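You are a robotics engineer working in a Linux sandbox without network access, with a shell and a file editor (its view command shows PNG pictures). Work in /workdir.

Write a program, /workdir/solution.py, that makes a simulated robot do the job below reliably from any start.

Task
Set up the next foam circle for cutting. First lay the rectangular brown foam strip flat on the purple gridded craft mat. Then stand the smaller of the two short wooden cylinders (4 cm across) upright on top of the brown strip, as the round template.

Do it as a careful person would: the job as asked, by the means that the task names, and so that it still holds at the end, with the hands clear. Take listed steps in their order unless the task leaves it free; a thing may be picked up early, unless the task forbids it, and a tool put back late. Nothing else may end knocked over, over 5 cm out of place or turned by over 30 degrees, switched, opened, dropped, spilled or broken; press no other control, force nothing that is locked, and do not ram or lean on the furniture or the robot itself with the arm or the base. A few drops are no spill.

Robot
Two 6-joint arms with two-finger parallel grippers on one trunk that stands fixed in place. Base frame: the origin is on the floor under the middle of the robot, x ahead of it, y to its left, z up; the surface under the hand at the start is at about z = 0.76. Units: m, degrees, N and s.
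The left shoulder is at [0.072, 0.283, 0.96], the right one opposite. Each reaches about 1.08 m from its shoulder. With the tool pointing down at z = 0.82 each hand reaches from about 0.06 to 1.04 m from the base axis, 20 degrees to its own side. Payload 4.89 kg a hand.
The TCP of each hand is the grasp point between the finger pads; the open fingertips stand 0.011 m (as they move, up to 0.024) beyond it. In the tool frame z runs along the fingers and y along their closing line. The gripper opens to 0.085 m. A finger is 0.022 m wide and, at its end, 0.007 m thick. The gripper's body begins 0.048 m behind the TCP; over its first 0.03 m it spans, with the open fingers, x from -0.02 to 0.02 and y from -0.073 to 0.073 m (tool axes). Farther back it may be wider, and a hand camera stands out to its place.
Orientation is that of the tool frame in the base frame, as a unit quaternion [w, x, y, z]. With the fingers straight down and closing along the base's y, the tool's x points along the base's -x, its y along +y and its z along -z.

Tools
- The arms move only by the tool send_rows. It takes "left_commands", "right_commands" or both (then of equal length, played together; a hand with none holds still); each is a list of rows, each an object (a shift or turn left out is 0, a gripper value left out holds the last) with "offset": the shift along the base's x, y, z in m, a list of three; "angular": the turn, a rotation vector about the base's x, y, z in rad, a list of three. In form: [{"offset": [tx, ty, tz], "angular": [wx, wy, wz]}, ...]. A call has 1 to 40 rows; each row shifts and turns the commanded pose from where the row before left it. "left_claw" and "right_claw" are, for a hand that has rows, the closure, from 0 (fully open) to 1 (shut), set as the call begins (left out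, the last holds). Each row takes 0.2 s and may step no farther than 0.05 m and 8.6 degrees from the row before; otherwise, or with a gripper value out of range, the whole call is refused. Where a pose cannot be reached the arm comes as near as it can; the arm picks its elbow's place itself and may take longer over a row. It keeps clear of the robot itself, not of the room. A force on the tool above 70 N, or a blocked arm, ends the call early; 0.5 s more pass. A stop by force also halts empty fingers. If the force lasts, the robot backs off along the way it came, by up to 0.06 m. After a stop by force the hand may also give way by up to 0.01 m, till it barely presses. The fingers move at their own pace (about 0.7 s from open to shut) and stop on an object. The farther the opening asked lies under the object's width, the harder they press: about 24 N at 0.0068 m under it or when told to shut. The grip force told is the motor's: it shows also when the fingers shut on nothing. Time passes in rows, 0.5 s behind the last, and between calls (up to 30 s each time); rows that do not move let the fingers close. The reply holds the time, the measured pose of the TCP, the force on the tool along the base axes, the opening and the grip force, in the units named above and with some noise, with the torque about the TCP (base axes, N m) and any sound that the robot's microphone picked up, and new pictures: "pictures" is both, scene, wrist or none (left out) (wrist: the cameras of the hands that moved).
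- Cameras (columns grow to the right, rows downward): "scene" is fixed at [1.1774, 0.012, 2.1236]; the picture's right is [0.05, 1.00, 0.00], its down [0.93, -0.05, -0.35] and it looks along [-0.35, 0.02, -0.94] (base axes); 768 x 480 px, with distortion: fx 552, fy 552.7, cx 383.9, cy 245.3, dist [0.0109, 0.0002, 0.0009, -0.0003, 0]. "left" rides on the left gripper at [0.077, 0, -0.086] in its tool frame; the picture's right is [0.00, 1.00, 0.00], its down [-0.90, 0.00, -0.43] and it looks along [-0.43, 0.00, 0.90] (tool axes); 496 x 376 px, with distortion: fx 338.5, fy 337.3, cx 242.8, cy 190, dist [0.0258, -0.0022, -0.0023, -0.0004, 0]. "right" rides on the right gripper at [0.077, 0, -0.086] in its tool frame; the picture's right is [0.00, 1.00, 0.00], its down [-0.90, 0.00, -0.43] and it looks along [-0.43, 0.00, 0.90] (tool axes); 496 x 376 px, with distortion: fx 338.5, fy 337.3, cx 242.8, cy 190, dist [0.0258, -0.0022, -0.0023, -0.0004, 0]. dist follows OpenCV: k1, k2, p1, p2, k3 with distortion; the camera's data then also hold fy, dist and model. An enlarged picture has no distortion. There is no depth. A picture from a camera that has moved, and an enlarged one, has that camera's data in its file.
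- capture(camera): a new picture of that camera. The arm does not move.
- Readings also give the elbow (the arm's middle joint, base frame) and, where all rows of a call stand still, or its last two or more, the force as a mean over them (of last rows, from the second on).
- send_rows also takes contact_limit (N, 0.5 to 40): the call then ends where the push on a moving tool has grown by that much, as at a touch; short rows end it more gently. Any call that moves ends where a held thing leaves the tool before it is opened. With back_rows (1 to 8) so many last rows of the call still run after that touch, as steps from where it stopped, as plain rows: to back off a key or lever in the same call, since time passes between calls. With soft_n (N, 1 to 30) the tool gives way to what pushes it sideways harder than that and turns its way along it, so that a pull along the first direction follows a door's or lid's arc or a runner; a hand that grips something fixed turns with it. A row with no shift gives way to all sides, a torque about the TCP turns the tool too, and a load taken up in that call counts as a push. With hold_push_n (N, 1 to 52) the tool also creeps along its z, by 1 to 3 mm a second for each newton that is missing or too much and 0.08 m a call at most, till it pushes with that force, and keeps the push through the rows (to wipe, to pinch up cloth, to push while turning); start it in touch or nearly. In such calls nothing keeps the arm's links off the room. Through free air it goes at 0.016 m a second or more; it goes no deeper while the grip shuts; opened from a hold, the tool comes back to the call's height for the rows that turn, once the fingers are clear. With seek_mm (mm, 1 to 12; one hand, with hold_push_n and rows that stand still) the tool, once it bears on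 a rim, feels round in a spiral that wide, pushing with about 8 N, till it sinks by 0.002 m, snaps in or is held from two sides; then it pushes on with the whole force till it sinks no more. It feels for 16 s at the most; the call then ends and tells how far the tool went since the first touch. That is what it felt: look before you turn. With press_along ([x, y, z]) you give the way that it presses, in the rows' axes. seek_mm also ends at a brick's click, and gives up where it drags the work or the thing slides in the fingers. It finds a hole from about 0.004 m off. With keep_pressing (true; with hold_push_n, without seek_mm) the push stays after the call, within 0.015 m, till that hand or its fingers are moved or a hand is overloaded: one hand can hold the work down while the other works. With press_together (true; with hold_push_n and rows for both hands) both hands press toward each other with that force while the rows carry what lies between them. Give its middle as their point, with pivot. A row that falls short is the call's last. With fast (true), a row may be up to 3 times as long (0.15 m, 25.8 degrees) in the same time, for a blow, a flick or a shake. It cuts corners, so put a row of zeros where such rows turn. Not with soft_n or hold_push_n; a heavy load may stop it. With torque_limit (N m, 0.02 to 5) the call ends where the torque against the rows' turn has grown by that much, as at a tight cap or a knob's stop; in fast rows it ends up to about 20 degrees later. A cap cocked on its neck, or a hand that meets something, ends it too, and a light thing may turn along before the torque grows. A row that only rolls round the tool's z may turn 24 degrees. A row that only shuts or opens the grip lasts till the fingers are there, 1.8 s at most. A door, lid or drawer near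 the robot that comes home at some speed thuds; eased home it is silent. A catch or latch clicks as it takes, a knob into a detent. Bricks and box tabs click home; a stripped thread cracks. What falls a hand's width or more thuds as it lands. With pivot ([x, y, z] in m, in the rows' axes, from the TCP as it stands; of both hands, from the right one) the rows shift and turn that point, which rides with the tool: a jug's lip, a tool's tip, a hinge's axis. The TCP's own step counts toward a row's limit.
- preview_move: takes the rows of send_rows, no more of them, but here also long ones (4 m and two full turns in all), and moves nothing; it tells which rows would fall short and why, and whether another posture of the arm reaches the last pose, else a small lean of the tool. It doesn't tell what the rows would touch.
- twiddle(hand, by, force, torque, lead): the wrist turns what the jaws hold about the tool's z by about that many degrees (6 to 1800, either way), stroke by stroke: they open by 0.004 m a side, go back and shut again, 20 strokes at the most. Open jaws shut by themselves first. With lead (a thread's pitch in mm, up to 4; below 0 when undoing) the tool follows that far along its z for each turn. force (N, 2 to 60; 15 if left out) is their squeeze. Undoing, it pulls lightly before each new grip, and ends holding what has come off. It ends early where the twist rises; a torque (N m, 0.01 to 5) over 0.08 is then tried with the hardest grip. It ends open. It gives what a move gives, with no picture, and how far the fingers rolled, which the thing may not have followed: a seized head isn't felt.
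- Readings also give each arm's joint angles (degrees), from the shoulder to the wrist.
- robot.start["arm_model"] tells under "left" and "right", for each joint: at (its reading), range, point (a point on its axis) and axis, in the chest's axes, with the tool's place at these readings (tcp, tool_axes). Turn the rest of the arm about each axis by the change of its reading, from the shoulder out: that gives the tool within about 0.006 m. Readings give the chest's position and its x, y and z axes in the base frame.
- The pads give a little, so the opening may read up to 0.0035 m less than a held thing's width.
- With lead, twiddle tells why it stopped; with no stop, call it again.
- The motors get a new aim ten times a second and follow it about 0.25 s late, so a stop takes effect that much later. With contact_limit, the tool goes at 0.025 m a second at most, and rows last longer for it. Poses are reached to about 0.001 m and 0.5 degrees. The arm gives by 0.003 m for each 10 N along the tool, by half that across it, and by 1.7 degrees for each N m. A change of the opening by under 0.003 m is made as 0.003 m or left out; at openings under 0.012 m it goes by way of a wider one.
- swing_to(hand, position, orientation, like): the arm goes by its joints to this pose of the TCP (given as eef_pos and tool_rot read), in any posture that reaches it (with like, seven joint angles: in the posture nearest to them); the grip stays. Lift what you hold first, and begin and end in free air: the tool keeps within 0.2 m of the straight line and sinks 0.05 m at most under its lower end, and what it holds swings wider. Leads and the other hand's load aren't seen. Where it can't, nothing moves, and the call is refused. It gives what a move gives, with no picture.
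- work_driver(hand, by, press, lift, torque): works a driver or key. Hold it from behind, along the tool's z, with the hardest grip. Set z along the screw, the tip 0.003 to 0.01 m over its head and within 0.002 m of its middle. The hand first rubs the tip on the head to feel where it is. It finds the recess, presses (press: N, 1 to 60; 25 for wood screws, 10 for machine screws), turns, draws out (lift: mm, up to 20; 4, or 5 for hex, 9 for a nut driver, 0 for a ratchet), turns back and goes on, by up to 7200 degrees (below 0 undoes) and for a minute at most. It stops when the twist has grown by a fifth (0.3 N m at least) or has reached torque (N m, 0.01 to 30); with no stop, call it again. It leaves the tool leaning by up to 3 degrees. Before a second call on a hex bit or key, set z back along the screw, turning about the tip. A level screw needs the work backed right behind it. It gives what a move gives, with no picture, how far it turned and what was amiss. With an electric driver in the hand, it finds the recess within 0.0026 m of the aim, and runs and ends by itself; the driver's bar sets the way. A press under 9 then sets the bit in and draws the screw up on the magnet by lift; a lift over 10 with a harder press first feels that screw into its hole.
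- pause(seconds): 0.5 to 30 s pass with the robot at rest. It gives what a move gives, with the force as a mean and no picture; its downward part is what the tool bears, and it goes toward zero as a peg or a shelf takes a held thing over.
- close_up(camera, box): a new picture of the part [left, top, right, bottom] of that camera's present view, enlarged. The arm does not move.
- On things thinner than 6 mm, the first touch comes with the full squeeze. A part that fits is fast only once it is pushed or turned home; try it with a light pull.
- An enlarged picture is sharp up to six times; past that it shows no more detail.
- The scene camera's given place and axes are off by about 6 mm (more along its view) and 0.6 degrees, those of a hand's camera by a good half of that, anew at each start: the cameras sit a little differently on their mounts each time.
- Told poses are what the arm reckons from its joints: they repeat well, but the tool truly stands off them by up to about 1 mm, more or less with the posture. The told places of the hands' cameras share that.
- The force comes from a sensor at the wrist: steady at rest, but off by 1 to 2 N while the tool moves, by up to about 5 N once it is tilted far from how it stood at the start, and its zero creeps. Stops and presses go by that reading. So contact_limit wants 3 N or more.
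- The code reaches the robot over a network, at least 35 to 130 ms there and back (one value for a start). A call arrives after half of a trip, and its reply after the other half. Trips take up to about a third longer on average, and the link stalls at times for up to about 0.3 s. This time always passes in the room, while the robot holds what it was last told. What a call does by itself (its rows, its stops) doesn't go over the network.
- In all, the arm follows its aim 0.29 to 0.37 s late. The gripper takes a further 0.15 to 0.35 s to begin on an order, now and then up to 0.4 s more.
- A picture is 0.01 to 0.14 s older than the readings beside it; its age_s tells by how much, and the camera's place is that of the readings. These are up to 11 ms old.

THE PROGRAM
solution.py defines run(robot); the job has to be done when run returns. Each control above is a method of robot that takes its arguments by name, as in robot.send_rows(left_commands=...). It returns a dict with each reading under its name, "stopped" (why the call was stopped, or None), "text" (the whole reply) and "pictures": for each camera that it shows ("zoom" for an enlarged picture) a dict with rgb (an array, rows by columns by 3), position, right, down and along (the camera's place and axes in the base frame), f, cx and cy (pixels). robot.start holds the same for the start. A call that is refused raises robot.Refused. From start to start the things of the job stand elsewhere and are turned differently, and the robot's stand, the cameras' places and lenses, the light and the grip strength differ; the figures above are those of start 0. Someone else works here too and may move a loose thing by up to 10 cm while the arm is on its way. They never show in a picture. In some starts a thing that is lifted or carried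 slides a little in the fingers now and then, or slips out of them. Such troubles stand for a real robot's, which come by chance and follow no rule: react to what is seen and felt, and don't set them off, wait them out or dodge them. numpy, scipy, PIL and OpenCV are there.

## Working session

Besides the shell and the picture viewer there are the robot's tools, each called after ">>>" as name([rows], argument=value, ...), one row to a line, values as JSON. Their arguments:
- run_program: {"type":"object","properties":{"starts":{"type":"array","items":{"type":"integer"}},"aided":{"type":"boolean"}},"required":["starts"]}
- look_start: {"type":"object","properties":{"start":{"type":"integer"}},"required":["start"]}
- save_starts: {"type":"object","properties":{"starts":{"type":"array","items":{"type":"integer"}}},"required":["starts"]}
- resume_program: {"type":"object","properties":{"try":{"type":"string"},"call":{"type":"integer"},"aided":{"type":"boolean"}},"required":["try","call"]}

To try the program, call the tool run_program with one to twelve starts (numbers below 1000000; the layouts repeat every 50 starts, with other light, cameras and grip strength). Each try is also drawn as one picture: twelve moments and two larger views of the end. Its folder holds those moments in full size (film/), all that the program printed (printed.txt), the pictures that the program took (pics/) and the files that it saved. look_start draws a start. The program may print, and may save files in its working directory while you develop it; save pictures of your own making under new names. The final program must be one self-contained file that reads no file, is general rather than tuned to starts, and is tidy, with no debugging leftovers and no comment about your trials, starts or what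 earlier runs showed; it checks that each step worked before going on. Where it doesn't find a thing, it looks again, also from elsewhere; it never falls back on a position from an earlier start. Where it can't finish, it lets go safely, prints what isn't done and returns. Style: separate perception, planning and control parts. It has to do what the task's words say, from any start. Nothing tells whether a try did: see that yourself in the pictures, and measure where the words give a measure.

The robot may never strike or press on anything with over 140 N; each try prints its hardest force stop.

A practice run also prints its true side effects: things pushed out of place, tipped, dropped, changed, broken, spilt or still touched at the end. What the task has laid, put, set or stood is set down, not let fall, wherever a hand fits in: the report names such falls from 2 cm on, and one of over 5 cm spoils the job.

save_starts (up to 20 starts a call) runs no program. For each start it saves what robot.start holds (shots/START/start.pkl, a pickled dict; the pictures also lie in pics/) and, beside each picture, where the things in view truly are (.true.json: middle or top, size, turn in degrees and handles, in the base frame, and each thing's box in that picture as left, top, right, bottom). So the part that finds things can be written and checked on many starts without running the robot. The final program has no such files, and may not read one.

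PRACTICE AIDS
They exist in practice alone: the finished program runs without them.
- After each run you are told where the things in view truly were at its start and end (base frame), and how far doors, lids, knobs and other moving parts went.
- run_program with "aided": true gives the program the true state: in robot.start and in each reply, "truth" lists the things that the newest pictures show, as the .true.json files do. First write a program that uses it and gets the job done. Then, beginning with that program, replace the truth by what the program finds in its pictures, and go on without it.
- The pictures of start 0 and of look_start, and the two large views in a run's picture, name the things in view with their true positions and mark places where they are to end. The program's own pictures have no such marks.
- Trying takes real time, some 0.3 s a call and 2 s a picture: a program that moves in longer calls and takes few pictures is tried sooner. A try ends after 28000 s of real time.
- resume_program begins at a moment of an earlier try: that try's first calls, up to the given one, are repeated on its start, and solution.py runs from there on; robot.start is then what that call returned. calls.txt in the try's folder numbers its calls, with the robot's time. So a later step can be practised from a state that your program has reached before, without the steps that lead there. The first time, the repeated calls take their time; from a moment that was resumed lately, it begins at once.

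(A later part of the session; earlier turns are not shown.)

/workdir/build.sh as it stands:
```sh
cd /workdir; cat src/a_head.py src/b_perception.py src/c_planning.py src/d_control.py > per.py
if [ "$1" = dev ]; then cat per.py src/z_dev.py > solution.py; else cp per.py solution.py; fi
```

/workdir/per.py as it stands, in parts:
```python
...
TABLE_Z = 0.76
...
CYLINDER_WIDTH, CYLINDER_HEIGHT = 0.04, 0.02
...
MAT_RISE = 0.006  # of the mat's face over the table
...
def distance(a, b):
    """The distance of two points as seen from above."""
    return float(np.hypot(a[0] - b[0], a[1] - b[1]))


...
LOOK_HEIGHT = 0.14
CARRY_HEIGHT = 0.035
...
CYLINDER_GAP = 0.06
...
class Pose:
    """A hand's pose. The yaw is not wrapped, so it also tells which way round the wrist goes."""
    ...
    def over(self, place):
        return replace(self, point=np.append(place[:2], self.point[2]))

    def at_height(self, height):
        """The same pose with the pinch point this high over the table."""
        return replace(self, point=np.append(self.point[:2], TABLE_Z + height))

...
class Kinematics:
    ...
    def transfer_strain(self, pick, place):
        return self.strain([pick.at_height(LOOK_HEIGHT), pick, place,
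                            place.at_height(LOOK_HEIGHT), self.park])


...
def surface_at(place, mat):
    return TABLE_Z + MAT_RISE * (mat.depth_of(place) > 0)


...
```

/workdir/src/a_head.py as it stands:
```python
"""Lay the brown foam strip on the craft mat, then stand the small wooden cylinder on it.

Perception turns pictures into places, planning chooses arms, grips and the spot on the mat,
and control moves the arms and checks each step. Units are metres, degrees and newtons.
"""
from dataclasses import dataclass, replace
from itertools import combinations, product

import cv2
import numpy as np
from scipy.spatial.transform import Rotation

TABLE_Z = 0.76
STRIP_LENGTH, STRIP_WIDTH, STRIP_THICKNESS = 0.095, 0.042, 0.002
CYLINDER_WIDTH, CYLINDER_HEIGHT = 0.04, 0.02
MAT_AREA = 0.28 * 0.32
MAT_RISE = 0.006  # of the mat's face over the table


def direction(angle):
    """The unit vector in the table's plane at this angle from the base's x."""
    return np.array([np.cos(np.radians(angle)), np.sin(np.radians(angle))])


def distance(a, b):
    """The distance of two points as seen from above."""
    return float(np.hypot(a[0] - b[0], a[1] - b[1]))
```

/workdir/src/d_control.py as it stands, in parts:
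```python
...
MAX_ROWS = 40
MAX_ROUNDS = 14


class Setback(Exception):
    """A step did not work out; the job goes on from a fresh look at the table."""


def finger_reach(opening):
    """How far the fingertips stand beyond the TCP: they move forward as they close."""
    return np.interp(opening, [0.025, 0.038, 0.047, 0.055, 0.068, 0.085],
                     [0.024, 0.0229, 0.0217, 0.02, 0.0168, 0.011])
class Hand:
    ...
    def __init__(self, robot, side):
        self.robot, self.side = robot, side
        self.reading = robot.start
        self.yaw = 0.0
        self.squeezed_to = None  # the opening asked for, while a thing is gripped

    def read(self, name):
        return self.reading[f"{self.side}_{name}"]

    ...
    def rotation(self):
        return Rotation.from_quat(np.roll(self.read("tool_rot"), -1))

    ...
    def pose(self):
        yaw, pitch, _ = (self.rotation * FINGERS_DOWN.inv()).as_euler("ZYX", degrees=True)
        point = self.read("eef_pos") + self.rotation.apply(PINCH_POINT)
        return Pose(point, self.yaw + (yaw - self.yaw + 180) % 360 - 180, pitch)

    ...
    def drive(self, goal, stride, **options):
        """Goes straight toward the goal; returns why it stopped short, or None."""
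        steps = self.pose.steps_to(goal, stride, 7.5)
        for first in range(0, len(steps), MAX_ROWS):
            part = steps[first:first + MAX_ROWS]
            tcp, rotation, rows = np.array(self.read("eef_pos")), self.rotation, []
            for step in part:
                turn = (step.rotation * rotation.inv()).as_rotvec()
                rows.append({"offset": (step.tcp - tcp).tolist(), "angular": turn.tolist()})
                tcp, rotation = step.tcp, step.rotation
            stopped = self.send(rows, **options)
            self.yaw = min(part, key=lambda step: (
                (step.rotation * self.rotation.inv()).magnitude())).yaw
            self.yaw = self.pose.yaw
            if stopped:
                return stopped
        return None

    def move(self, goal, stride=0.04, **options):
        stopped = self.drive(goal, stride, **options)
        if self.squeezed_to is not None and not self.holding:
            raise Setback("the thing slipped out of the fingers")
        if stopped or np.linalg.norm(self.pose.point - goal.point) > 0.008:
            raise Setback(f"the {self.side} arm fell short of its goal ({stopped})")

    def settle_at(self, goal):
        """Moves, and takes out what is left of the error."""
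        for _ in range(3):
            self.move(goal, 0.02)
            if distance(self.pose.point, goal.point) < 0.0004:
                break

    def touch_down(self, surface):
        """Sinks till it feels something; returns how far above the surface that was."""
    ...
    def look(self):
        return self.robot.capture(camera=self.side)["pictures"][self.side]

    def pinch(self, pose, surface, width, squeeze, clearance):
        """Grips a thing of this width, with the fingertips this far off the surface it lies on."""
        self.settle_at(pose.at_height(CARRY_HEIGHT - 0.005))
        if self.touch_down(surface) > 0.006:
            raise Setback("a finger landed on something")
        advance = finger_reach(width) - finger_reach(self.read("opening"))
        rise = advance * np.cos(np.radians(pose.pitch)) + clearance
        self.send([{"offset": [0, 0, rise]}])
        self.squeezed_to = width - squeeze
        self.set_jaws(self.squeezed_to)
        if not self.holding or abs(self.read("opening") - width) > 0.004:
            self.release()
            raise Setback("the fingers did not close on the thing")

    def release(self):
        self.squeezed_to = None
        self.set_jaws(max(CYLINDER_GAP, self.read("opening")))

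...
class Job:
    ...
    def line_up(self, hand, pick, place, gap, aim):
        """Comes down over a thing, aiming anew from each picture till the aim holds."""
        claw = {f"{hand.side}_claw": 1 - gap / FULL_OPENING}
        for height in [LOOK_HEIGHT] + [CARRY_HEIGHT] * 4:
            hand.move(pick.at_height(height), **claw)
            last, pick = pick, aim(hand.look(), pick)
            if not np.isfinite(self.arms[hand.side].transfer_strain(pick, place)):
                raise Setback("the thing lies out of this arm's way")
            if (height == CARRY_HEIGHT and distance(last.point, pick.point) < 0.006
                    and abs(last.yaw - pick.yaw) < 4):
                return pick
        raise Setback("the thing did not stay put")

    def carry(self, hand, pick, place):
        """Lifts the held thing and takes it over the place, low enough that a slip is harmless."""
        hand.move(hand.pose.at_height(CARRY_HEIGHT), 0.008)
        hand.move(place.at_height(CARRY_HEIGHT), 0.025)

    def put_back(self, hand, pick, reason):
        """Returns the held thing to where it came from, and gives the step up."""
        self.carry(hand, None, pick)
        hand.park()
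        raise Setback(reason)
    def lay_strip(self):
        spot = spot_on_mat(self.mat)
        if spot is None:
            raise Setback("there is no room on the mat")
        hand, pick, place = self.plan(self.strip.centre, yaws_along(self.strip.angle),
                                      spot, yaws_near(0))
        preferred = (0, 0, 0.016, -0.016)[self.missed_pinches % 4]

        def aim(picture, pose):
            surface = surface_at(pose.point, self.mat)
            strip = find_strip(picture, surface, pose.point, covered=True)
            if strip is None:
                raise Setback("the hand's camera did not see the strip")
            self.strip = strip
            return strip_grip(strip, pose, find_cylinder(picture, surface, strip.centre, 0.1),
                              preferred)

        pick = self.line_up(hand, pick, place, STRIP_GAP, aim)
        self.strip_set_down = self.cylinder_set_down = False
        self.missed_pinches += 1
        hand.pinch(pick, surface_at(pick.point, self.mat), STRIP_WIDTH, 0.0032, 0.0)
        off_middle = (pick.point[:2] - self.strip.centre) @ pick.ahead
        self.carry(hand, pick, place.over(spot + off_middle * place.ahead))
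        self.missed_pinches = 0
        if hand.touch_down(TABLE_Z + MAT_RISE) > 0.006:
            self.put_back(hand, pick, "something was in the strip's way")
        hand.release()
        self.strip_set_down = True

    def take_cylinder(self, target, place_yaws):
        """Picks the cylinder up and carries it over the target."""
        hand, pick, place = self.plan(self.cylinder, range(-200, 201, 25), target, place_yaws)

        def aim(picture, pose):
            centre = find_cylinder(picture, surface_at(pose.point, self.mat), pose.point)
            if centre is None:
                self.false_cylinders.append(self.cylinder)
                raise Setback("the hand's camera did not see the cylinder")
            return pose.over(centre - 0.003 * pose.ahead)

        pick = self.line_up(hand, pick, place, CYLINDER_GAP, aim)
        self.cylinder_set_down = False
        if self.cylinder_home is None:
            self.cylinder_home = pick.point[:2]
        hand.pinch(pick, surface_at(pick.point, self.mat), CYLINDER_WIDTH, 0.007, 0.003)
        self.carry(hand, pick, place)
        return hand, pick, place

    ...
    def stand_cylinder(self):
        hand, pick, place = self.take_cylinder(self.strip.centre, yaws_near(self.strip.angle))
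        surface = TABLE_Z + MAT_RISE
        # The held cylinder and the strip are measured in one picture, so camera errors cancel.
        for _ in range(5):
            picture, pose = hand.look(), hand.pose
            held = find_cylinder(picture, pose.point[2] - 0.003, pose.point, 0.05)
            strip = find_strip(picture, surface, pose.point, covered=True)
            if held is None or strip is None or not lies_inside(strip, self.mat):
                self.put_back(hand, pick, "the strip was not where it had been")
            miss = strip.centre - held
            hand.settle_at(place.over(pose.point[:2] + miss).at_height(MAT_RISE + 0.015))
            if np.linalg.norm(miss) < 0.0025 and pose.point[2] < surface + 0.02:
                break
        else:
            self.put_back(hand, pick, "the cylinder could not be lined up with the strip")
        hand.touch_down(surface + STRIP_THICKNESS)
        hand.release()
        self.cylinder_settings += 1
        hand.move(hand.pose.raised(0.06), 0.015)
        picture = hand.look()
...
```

View /workdir/runs/008_start0/film.png

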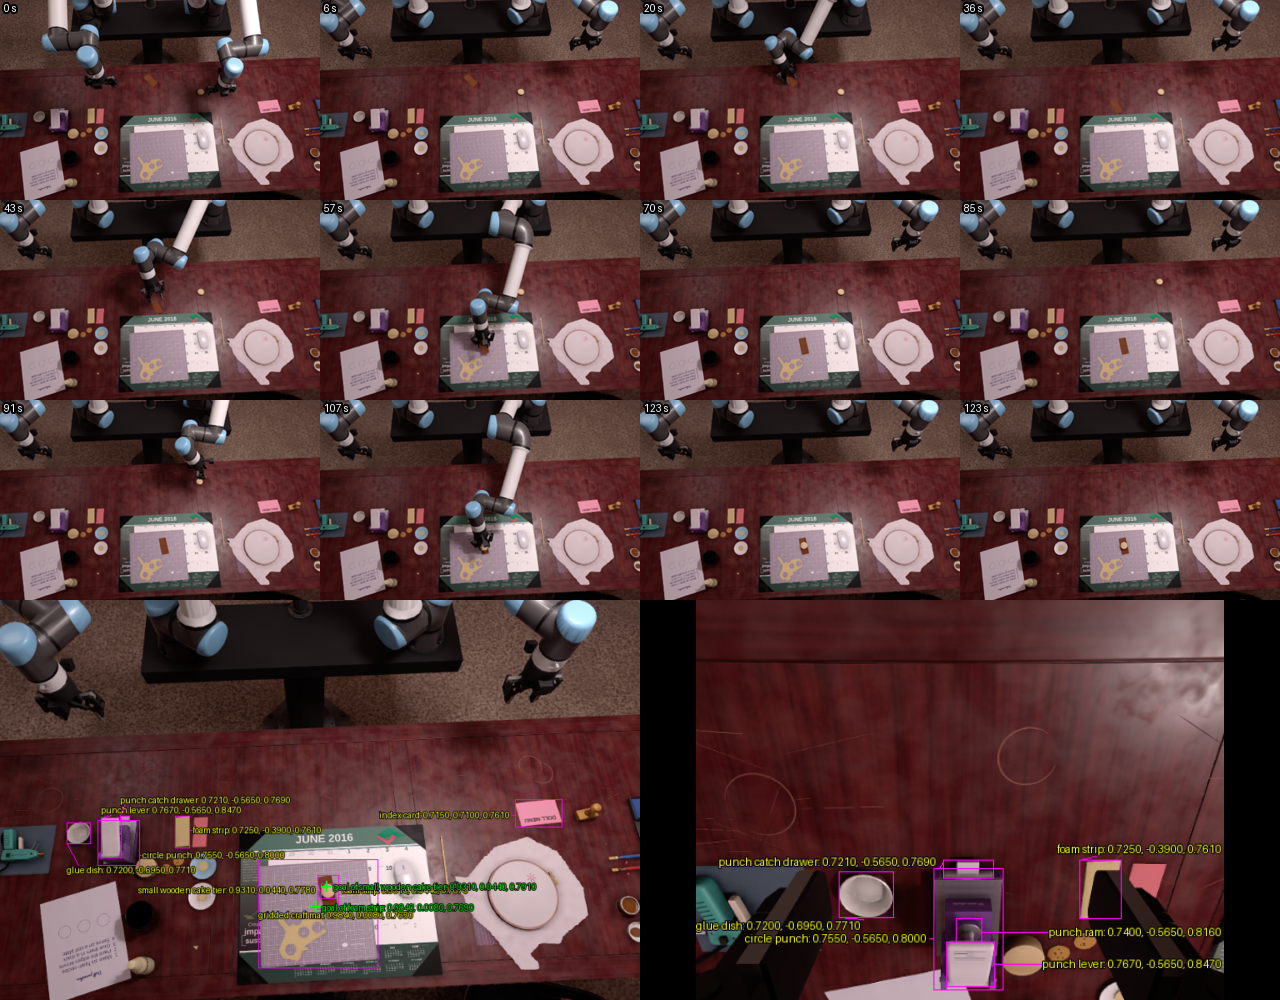

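```bash
cd /workdir && cat runs/008_start0/log.txt | cut -c1-230; ls runs/008_start0 runs/008_start0/pics
```

```text
1 send left t=2.5 n=9 [0.4891, 0.5802, 1.0614] F[0.6, 0.1, -0.1] op=0.0852 g=0.0 J[-38, -6, 0, 108, 102, 90, -38] 
2 send right t=6.0 n=10 [0.4908, -0.5792, 1.062] F[-0.1, -0.2, 0.0] op=0.0852 g=0.0 J[-37, -6, 0, 108, 102, 90, -37] 
3 capt scene t=None [('foam ', [0.501, -0.02, 0.761], -49.0, 0), ('small', [0.605, 0.295, 0.77], 64.0, 0)]
4 send left t=11.9 n=20 [0.507, -0.0185, 0.9249] F[0.2, -1.7, -0.4] op=0.0564 g=0.1 J[44, 26, 0, 97, 127, 122, -96] 
5 capt left t=None [('foam ', [0.501, -0.02, 0.761], -49.0, 0), ('small', [0.605, 0.295, 0.77], 64.0, 0)]
6 send left t=13.6 n=3 [0.5002, -0.018, 0.8197] F[0.0, -1.9, -0.3] op=0.0564 g=0.0 J[44, 35, 0, 102, 140, 122, -95] 
7 capt left t=None [('foam ', [0.501, -0.02, 0.761], -49.0, 0), ('small', [0.605, 0.295, 0.77], 64.0, 0)]
8 send left t=15.0 n=1 [0.5002, -0.0194, 0.8142] F[0.5, -2.1, -0.4] op=0.0564 g=0.0 J[44, 36, 0, 102, 140, 122, -95] 
9 send left t=16.0 n=1 [0.5002, -0.0196, 0.8143] F[0.6, -2.1, -0.1] op=0.0564 g=0.1 J[44, 36, 0, 102, 140, 122, -95] 
10 send left t=16.9 n=1 [0.4993, -0.0183, 0.8144] F[0.6, -1.9, -0.5] op=0.0564 g=0.0 J[44, 36, 0, 102, 140, 122, -95] 
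11 send left t=20.5 n=17 [0.4998, -0.0186, 0.7825] F[0.1, -2.2, 0.5] op=0.0564 g=0.2 J[44, 39, 0, 103, 145, 122, -95] stopped in row 15 (left hand): the force on the tool changed by as muc
12 send left t=21.4 n=1 [0.4997, -0.0185, 0.7845] F[0.0, -2.0, -0.5] op=0.0564 g=0.1 J[44, 39, 0, 103, 145, 122, -95] 
13 send left t=23.1 n=3 [0.4997, -0.0185, 0.7847] F[0.2, -2.0, -0.7] op=0.042 g=9.9 J[44, 39, 0, 103, 145, 122, -95] 
14 send left t=24.8 n=5 [0.4996, -0.0186, 0.8194] F[0.2, -2.4, -0.9] op=0.042 g=9.6 J[44, 35, 0, 102, 139, 122, -95] 
15 send left t=27.5 n=18 [0.7215, 0.0142, 0.8185] F[0.5, -1.9, -0.7] op=0.0377 g=0.0 J[29, 47, 0, 84, 151, 116, -130] stopped in row 10 (left hand): the held thing left the tool; the comma
## Looking again, as the thing slipped out of the fingers.
16 send left t=29.6 n=3 [0.7213, 0.0141, 0.8184] F[0.5, -1.8, -0.4] op=0.0605 g=0.1 J[29, 47, 0, 84, 151, 115, -130] 
17 send left t=31.1 n=4 [0.7213, 0.0141, 0.9243] F[0.4, -2.3, -0.8] op=0.0605 g=0.0 J[29, 39, 0, 81, 140, 115, -130] 
18 send left t=36.2 n=22 [0.4895, 0.5802, 1.0622] F[0.1, -0.2, 0.5] op=0.0605 g=0.1 J[-38, -6, 0, 107, 101, 89, -38] 
19 capt scene t=None [('foam ', [0.683, 0.01, 0.761], -65.0, 0), ('small', [0.605, 0.295, 0.77], 64.0, 0)]
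20 send left t=42.7 n=22 [0.6891, 0.0113, 0.9249] F[0.1, -1.9, -1.0] op=0.0564 g=0.1 J[31, 36, 0, 86, 142, 116, -129] 
21 capt left t=None [('foam ', [0.683, 0.01, 0.761], -65.0, 0), ('small', [0.605, 0.295, 0.77], 64.0, 0)]
22 send left t=44.4 n=3 [0.6818, 0.0128, 0.8195] F[0.2, -2.1, -0.5] op=0.0564 g=0.1 J[31, 44, 0, 90, 153, 116, -128] 
23 capt left t=None [('foam ', [0.683, 0.01, 0.761], -65.0, 0), ('small', [0.605, 0.295, 0.77], 64.0, 0)]
24 send left t=45.7 n=1 [0.6821, 0.0115, 0.8137] F[0.5, -2.0, -0.3] op=0.0564 g=0.1 J[31, 45, 0, 90, 154, 116, -128] 
25 send left t=49.5 n=17 [0.6821, 0.0113, 0.7824] F[0.3, -2.2, 0.4] op=0.0564 g=0.7 J[31, 48, 0, 90, 156, 116, -128] stopped in row 16 (left hand): the force on the tool changed by as muc
26 send left t=50.4 n=1 [0.6822, 0.0115, 0.7846] F[0.1, -2.0, -0.3] op=0.0564 g=0.1 J[31, 48, 0, 90, 156, 116, -128] 
27 send left t=52.7 n=3 [0.6822, 0.0114, 0.7849] F[0.3, -1.9, -0.4] op=0.042 g=8.9 J[31, 48, 0, 90, 156, 116, -128] 
28 send left t=54.4 n=5 [0.6819, 0.0114, 0.8192] F[0.2, -2.2, -1.4] op=0.042 g=9.3 J[31, 44, 0, 90, 154, 116, -128] 
29 send left t=57.3 n=11 [0.9309, 0.0444, 0.8194] F[0.3, -2.2, -0.9] op=0.042 g=8.9 J[19, 66, 0, 48, 142, 105, -154] 
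30 send left t=60.8 n=17 [0.9311, 0.0446, 0.7904] F[0.4, -2.5, 0.6] op=0.042 g=9.2 J[19, 68, 0, 48, 144, 105, -154] stopped in row 14 (left hand): the force on the tool changed by as muc
31 send left t=62.7 n=3 [0.9311, 0.0447, 0.7903] F[0.3, -2.3, -0.5] op=0.0607 g=0.1 J[19, 68, 0, 48, 144, 105, -155] 
32 send left t=64.4 n=5 [0.9308, 0.0444, 0.9246] F[0.6, -2.0, -0.8] op=0.0607 g=0.0 J[19, 59, 0, 44, 132, 105, -155] 
33 send left t=69.9 n=24 [0.489, 0.5804, 1.0623] F[-0.3, 0.1, 0.5] op=0.0607 g=0.1 J[-38, -6, 0, 108, 102, 90, -37] 
34 capt scene t=None [('foam ', [0.931, 0.044, 0.767], -81.0, 0), ('small', [0.605, 0.295, 0.77], 64.0, 0)]
35 send left t=76.6 n=21 [0.6135, 0.2992, 0.9243] F[0.3, -2.1, -0.8] op=0.0605 g=0.2 J[6, 14, 0, 123, 164, 108, -148] 
36 capt left t=None [('foam ', [0.931, 0.044, 0.767], -81.0, 0), ('small', [0.605, 0.295, 0.77], 64.0, 0)]
37 send left t=78.2 n=3 [0.6016, 0.2952, 0.8193] F[-0.3, -1.8, -0.2] op=0.0607 g=0.2 J[7, 28, 0, 128, 182, 109, -147] 
38 capt left t=None [('foam ', [0.931, 0.044, 0.767], -81.0, 0), ('small', [0.548, 0.295, 0.77], 61.0, 0)]
## Looking again, as the hand's camera did not see the cylinder.
39 send left t=80.2 n=4 [0.6021, 0.295, 0.9239] F[0.6, -2.1, -1.0] op=0.0607 g=0.2 J[7, 13, 0, 124, 164, 109, -147] 
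40 send left t=85.1 n=21 [0.4898, 0.5804, 1.063] F[0.0, 0.3, 0.0] op=0.0607 g=0.2 J[-38, -6, 0, 108, 101, 90, -37] 
41 capt scene t=None [('foam ', [0.931, 0.044, 0.767], -81.0, 0), ('small', [0.534, 0.294, 0.77], 55.0, 0)]
42 send left t=90.5 n=15 [0.5437, 0.2973, 0.9241] F[0.4, -0.8, 0.0] op=0.0605 g=0.1 J[14, 13, 0, 115, 126, 122, -86] 
43 capt left t=None [('foam ', [0.931, 0.044, 0.767], -81.0, 0), ('small', [0.534, 0.294, 0.77], 55.0, 0)]
44 send left t=92.1 n=3 [0.5326, 0.2913, 0.8195] F[-0.2, -1.2, 0.1] op=0.0605 g=0.1 J[14, 24, 0, 121, 142, 122, -85] 
45 capt left t=None [('foam ', [0.931, 0.044, 0.767], -81.0, 0), ('small', [0.534, 0.294, 0.77], 55.0, 0)]
46 send left t=93.5 n=1 [0.5332, 0.2915, 0.8148] F[0.0, -0.7, 0.6] op=0.0605 g=0.0 J[14, 24, 0, 121, 142, 122, -85] 
47 send left t=97.2 n=17 [0.5328, 0.2913, 0.7814] F[0.0, -1.6, 0.8] op=0.0607 g=0.0 J[14, 29, 0, 121, 147, 122, -85] stopped in row 15 (left hand): the force on the tool changed by as muc
48 send left t=98.1 n=1 [0.5329, 0.2912, 0.7879] F[0.4, -1.3, -0.5] op=0.0607 g=0.1 J[14, 28, 0, 121, 146, 122, -85] 
49 send left t=100.4 n=3 [0.5329, 0.2912, 0.7879] F[0.5, -1.1, -0.1] op=0.0391 g=18.4 J[14, 28, 0, 121, 146, 122, -85] 
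50 send left t=101.9 n=4 [0.5326, 0.2914, 0.8197] F[-0.2, -1.3, -0.4] op=0.0391 g=19.1 J[14, 24, 0, 120, 142, 122, -85] 
51 send left t=106.6 n=20 [0.9394, 0.045, 0.8193] F[0.1, -2.1, -0.6] op=0.0389 g=18.4 J[20, 69, 0, 41, 136, 110, -145] 
52 capt left t=None [('foam ', [0.931, 0.044, 0.767], -81.0, 0), ('small', [0.943, 0.046, 0.799], -7.0, 1)]
53 send left t=108.0 n=1 [0.9277, 0.0425, 0.8059] F[0.3, -2.4, -0.2] op=0.0389 g=18.2 J[20, 68, 0, 44, 138, 110, -144] 
54 send left t=108.8 n=1 [0.9278, 0.0438, 0.8049] F[0.1, -1.7, -0.5] op=0.0389 g=18.0 J[20, 68, 0, 45, 138, 109, -145] 
55 send left t=109.8 n=1 [0.9268, 0.0427, 0.8058] F[0.3, -2.2, -0.5] op=0.0389 g=18.0 J[20, 68, 0, 45, 138, 110, -145] 
56 capt left t=None [('foam ', [0.931, 0.044, 0.767], -81.0, 0), ('small', [0.93, 0.044, 0.786], -7.0, 2)]
57 send left t=111.1 n=1 [0.9276, 0.0433, 0.8048] F[0.2, -2.1, -1.0] op=0.0389 g=18.0 J[20, 68, 0, 45, 139, 110, -145] 
58 send left t=112.7 n=10 [0.9275, 0.043, 0.798] F[-0.3, -2.0, 0.4] op=0.0389 g=17.9 J[20, 69, 0, 45, 139, 110, -145] stopped in row 5 (left hand): the force on the tool changed by as much
59 send left t=114.4 n=3 [0.9275, 0.043, 0.798] F[0.2, -2.0, -0.1] op=0.06 g=0.1 J[20, 69, 0, 45, 139, 110, -145] 
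60 send left t=116.1 n=5 [0.9277, 0.0432, 0.8582] F[0.5, -2.5, -0.7] op=0.06 g=0.0 J[20, 64, 0, 44, 134, 110, -145] 
61 capt left t=None [('foam ', [0.931, 0.044, 0.767], -81.0, 0), ('small', [0.931, 0.044, 0.778], -7.0, 0)]
## The cylinder stands -0.1 mm along and 0.1 mm across from the strip's middle.
62 send left t=117.8 n=3 [0.9277, 0.0428, 0.9246] F[0.4, -1.6, -0.7] op=0.06 g=0.1 J[20, 61, 0, 41, 128, 110, -145] 
63 send left t=123.0 n=22 [0.4891, 0.5804, 1.0623] F[0.7, 0.1, -0.1] op=0.06 g=0.0 J[-38, -6, 0, 108, 102, 90, -38] 
64 capt scene t=None [('foam ', [0.931, 0.044, 0.767], -81.0, 0), ('small', [0.931, 0.044, 0.778], -7.0, 0)]
## Done: the cylinder stands on the strip, on the mat.
runs/008_start0:
calls.txt
film
film.png
log.txt
pics
printed.txt
solution.py
truth.jsonl

runs/008_start0/pics:
000_left.json
000_left.png
000_right.json
000_right.png
000_scene.json
000_scene.png
004_scene.json
004_scene.png
007_left.json
007_left.png
009_left.json
009_left.png
024_scene.json
024_scene.png
027_left.json
027_left.png
029_left.json
029_left.png
044_scene.json
044_scene.png
047_left.json
047_left.png
049_left.json
049_left.png
053_scene.json
053_scene.png
056_left.json
056_left.png
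058_left.json
058_left.png
067_left.json
067_left.png
071_left.json
071_left.png
077_left.json
077_left.png
081_scene.json
081_scene.png
```

```bash
cd /workdir && cp -r src src_v1 && python - <<'EOF'
import re
p='src/d_control.py'
s=open(p).read()

s=s.replace('''MAX_ROUNDS = 14

''','''MAX_ROUNDS = 14
TOUCH_TOLERANCE = 0.009  # a touch higher than this over the surface is on some other thing
STRIP_SQUEEZE = 0.0032  # gentle, so that the foam does not buckle
CYLINDER_SQUEEZE = 0.007
CYLINDER_CLEARANCE = 0.005  # keeps the fingertips off the strip under the cylinder

''')

s=s.replace('''class Setback(Exception):
    """A step did not work out; the job goes on from a fresh look at the table."""
''','''class Setback(Exception):
    """A step did not work out; the job goes on from a fresh look at the table."""


class NotThere(Setback):
    """A hand's camera does not find a thing where the wider view put it."""
''')

s=s.replace('''        self.yaw = 0.0
        self.squeezed_to''','''        self.winding = 0.0  # the rough yaw, which tells the turn that a measured yaw is in
        self.squeezed_to''')
s=s.replace("return Pose(point, self.yaw + (yaw - self.yaw + 180) % 360 - 180, pitch)","return Pose(point, self.winding + (yaw - self.winding + 180) % 360 - 180, pitch)")
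s=s.replace('''            self.yaw = min(part, key=lambda step: (
                (step.rotation * self.rotation.inv()).magnitude())).yaw
            self.yaw = self.pose.yaw
''','''            self.winding = min(part, key=lambda step: (
                (step.rotation * self.rotation.inv()).magnitude())).yaw
''')
s=s.replace('''    def move(self, goal, stride=0.04, **options):
        stopped = self.drive(goal, stride, **options)
        if self.squeezed_to is not None and not self.holding:
            raise Setback("the thing slipped out of the fingers")
''','''    def check_grip(self):
        if self.squeezed_to is not None and not self.holding:
            raise Setback("the thing slipped out of the fingers")

    def move(self, goal, stride=0.04, **options):
        stopped = self.drive(goal, stride, **options)
        self.check_grip()
''')
s=s.replace('''        for _ in range(3):
            self.move(goal, 0.02)
            if distance(self.pose.point, goal.point) < 0.0004:
                break
''','''        self.move(goal, 0.02)
        if distance(self.pose.point, goal.point) > 0.0008:
            self.move(goal, 0.02)
''')
s=s.replace('''        if self.squeezed_to is not None and not self.holding:
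            raise Setback("the thing slipped out of the fingers")
        if not stopped:''','''        self.check_grip()
        if not stopped:''')
s=s.replace("if self.touch_down(surface) > 0.006:","if self.touch_down(surface) > TOUCH_TOLERANCE:")
s=s.replace("if hand.touch_down(TABLE_Z + MAT_RISE) > 0.006:","if hand.touch_down(TABLE_Z + MAT_RISE) > TOUCH_TOLERANCE:")

s=s.replace('''        for height in [LOOK_HEIGHT] + [CARRY_HEIGHT] * 4:
            hand.move(pick.at_height(height), **claw)
            last, pick = pick, aim(hand.look(), pick)
            if not np.isfinite(self.arms[hand.side].transfer_strain(pick, place)):
                raise Setback("the thing lies out of this arm's way")
            if (height == CARRY_HEIGHT and distance(last.point, pick.point) < 0.006
                    and abs(last.yaw - pick.yaw) < 4):
                return pick
        raise Setback("the thing did not stay put")

    def carry(self, hand, pick, place):
        """Lifts the held thing and takes it over the place, low enough that a slip is harmless."""
        hand.move(hand.pose.at_height(CARRY_HEIGHT), 0.008)
        hand.move(place.at_height(CARRY_HEIGHT), 0.025)

    def put_back(self, hand, pick, reason):
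        """Returns the held thing to where it came from, and gives the step up."""
        self.carry(hand, None, pick)
''','''        height = LOOK_HEIGHT
        for _ in range(7):
            hand.move(pick.at_height(height), **claw)
            aimed = aim(hand.look(), pick)
            if aimed is None:
                if height == LOOK_HEIGHT:
                    raise NotThere("the hand's camera did not see the thing")
                height = LOOK_HEIGHT
                continue
            if not np.isfinite(self.arms[hand.side].transfer_strain(aimed, place)):
                raise Setback("the thing lies out of this arm's way")
            if (height == CARRY_HEIGHT and distance(aimed.point, pick.point) < 0.006
                    and abs(aimed.yaw - pick.yaw) < 4):
                return aimed
            pick, height = aimed, CARRY_HEIGHT
        raise Setback("the thing did not stay put")

    def put_back(self, hand, pick, reason):
        """Returns the held thing to where it came from, and gives the step up."""
        hand.carry(pick)
''')
s=s.replace('''    def release(self):
        self.squeezed_to = None''','''    def carry(self, place):
        """Lifts the held thing and takes it over the place, just high enough to clear the rest."""
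        self.move(self.pose.at_height(CARRY_HEIGHT), 0.008)
        self.move(place.at_height(CARRY_HEIGHT), 0.025)

    def release(self):
        self.squeezed_to = None''')
s=s.replace('''            if strip is None:
                raise Setback("the hand's camera did not see the strip")
''','''            if strip is None:
                return None
''')
s=s.replace("STRIP_WIDTH, 0.0032, 0.0)","STRIP_WIDTH, STRIP_SQUEEZE, 0.0)")
s=s.replace("self.carry(hand, pick, place.over(spot + off_middle * place.ahead))","hand.carry(place.over(spot + off_middle * place.ahead))")
s=s.replace('''            if centre is None:
                self.false_cylinders.append(self.cylinder)
                raise Setback("the hand's camera did not see the cylinder")
            return pose.over(centre - 0.003 * pose.ahead)

        pick = self.line_up(hand, pick, place, CYLINDER_GAP, aim)
''','''            return None if centre is None else pose.over(centre - 0.003 * pose.ahead)

        try:
            pick = self.line_up(hand, pick, place, CYLINDER_GAP, aim)
        except NotThere:
            self.false_cylinders.append(self.cylinder)
            raise
''')
s=s.replace('''        hand.pinch(pick, surface_at(pick.point, self.mat), CYLINDER_WIDTH, 0.007, 0.003)
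        self.carry(hand, pick, place)''','''        hand.pinch(pick, surface_at(pick.point, self.mat), CYLINDER_WIDTH, CYLINDER_SQUEEZE,
                   CYLINDER_CLEARANCE)
        hand.carry(place)''')
s=s.replace("pose.point[2] - 0.003, pose.point, 0.05)","pose.point[2] - CYLINDER_CLEARANCE, pose.point, 0.05)")
s=s.replace("at_height(MAT_RISE + 0.015))\n            if np.linalg.norm(miss) < 0.0025 and pose.point[2] < surface + 0.02:","at_height(MAT_RISE + 0.017))\n            if np.linalg.norm(miss) < 0.0025 and pose.point[2] < surface + 0.022:")
open(p,'w').write(s)
EOF
sh build.sh dev && python -c "import per" && sed -n 1,400p src/d_control.py | grep -n "carry\|winding" 
```

```text
34:        self.winding = 0.0  # the rough yaw, which tells the turn that a measured yaw is in
48:        return Pose(point, self.winding + (yaw - self.winding + 180) % 360 - 180, pitch)
70:            self.winding = min(part, key=lambda step: (
122:    def carry(self, place):
255:        hand.carry(pick)
281:        hand.carry(place.over(spot + off_middle * place.ahead))
306:        hand.carry(place)
```

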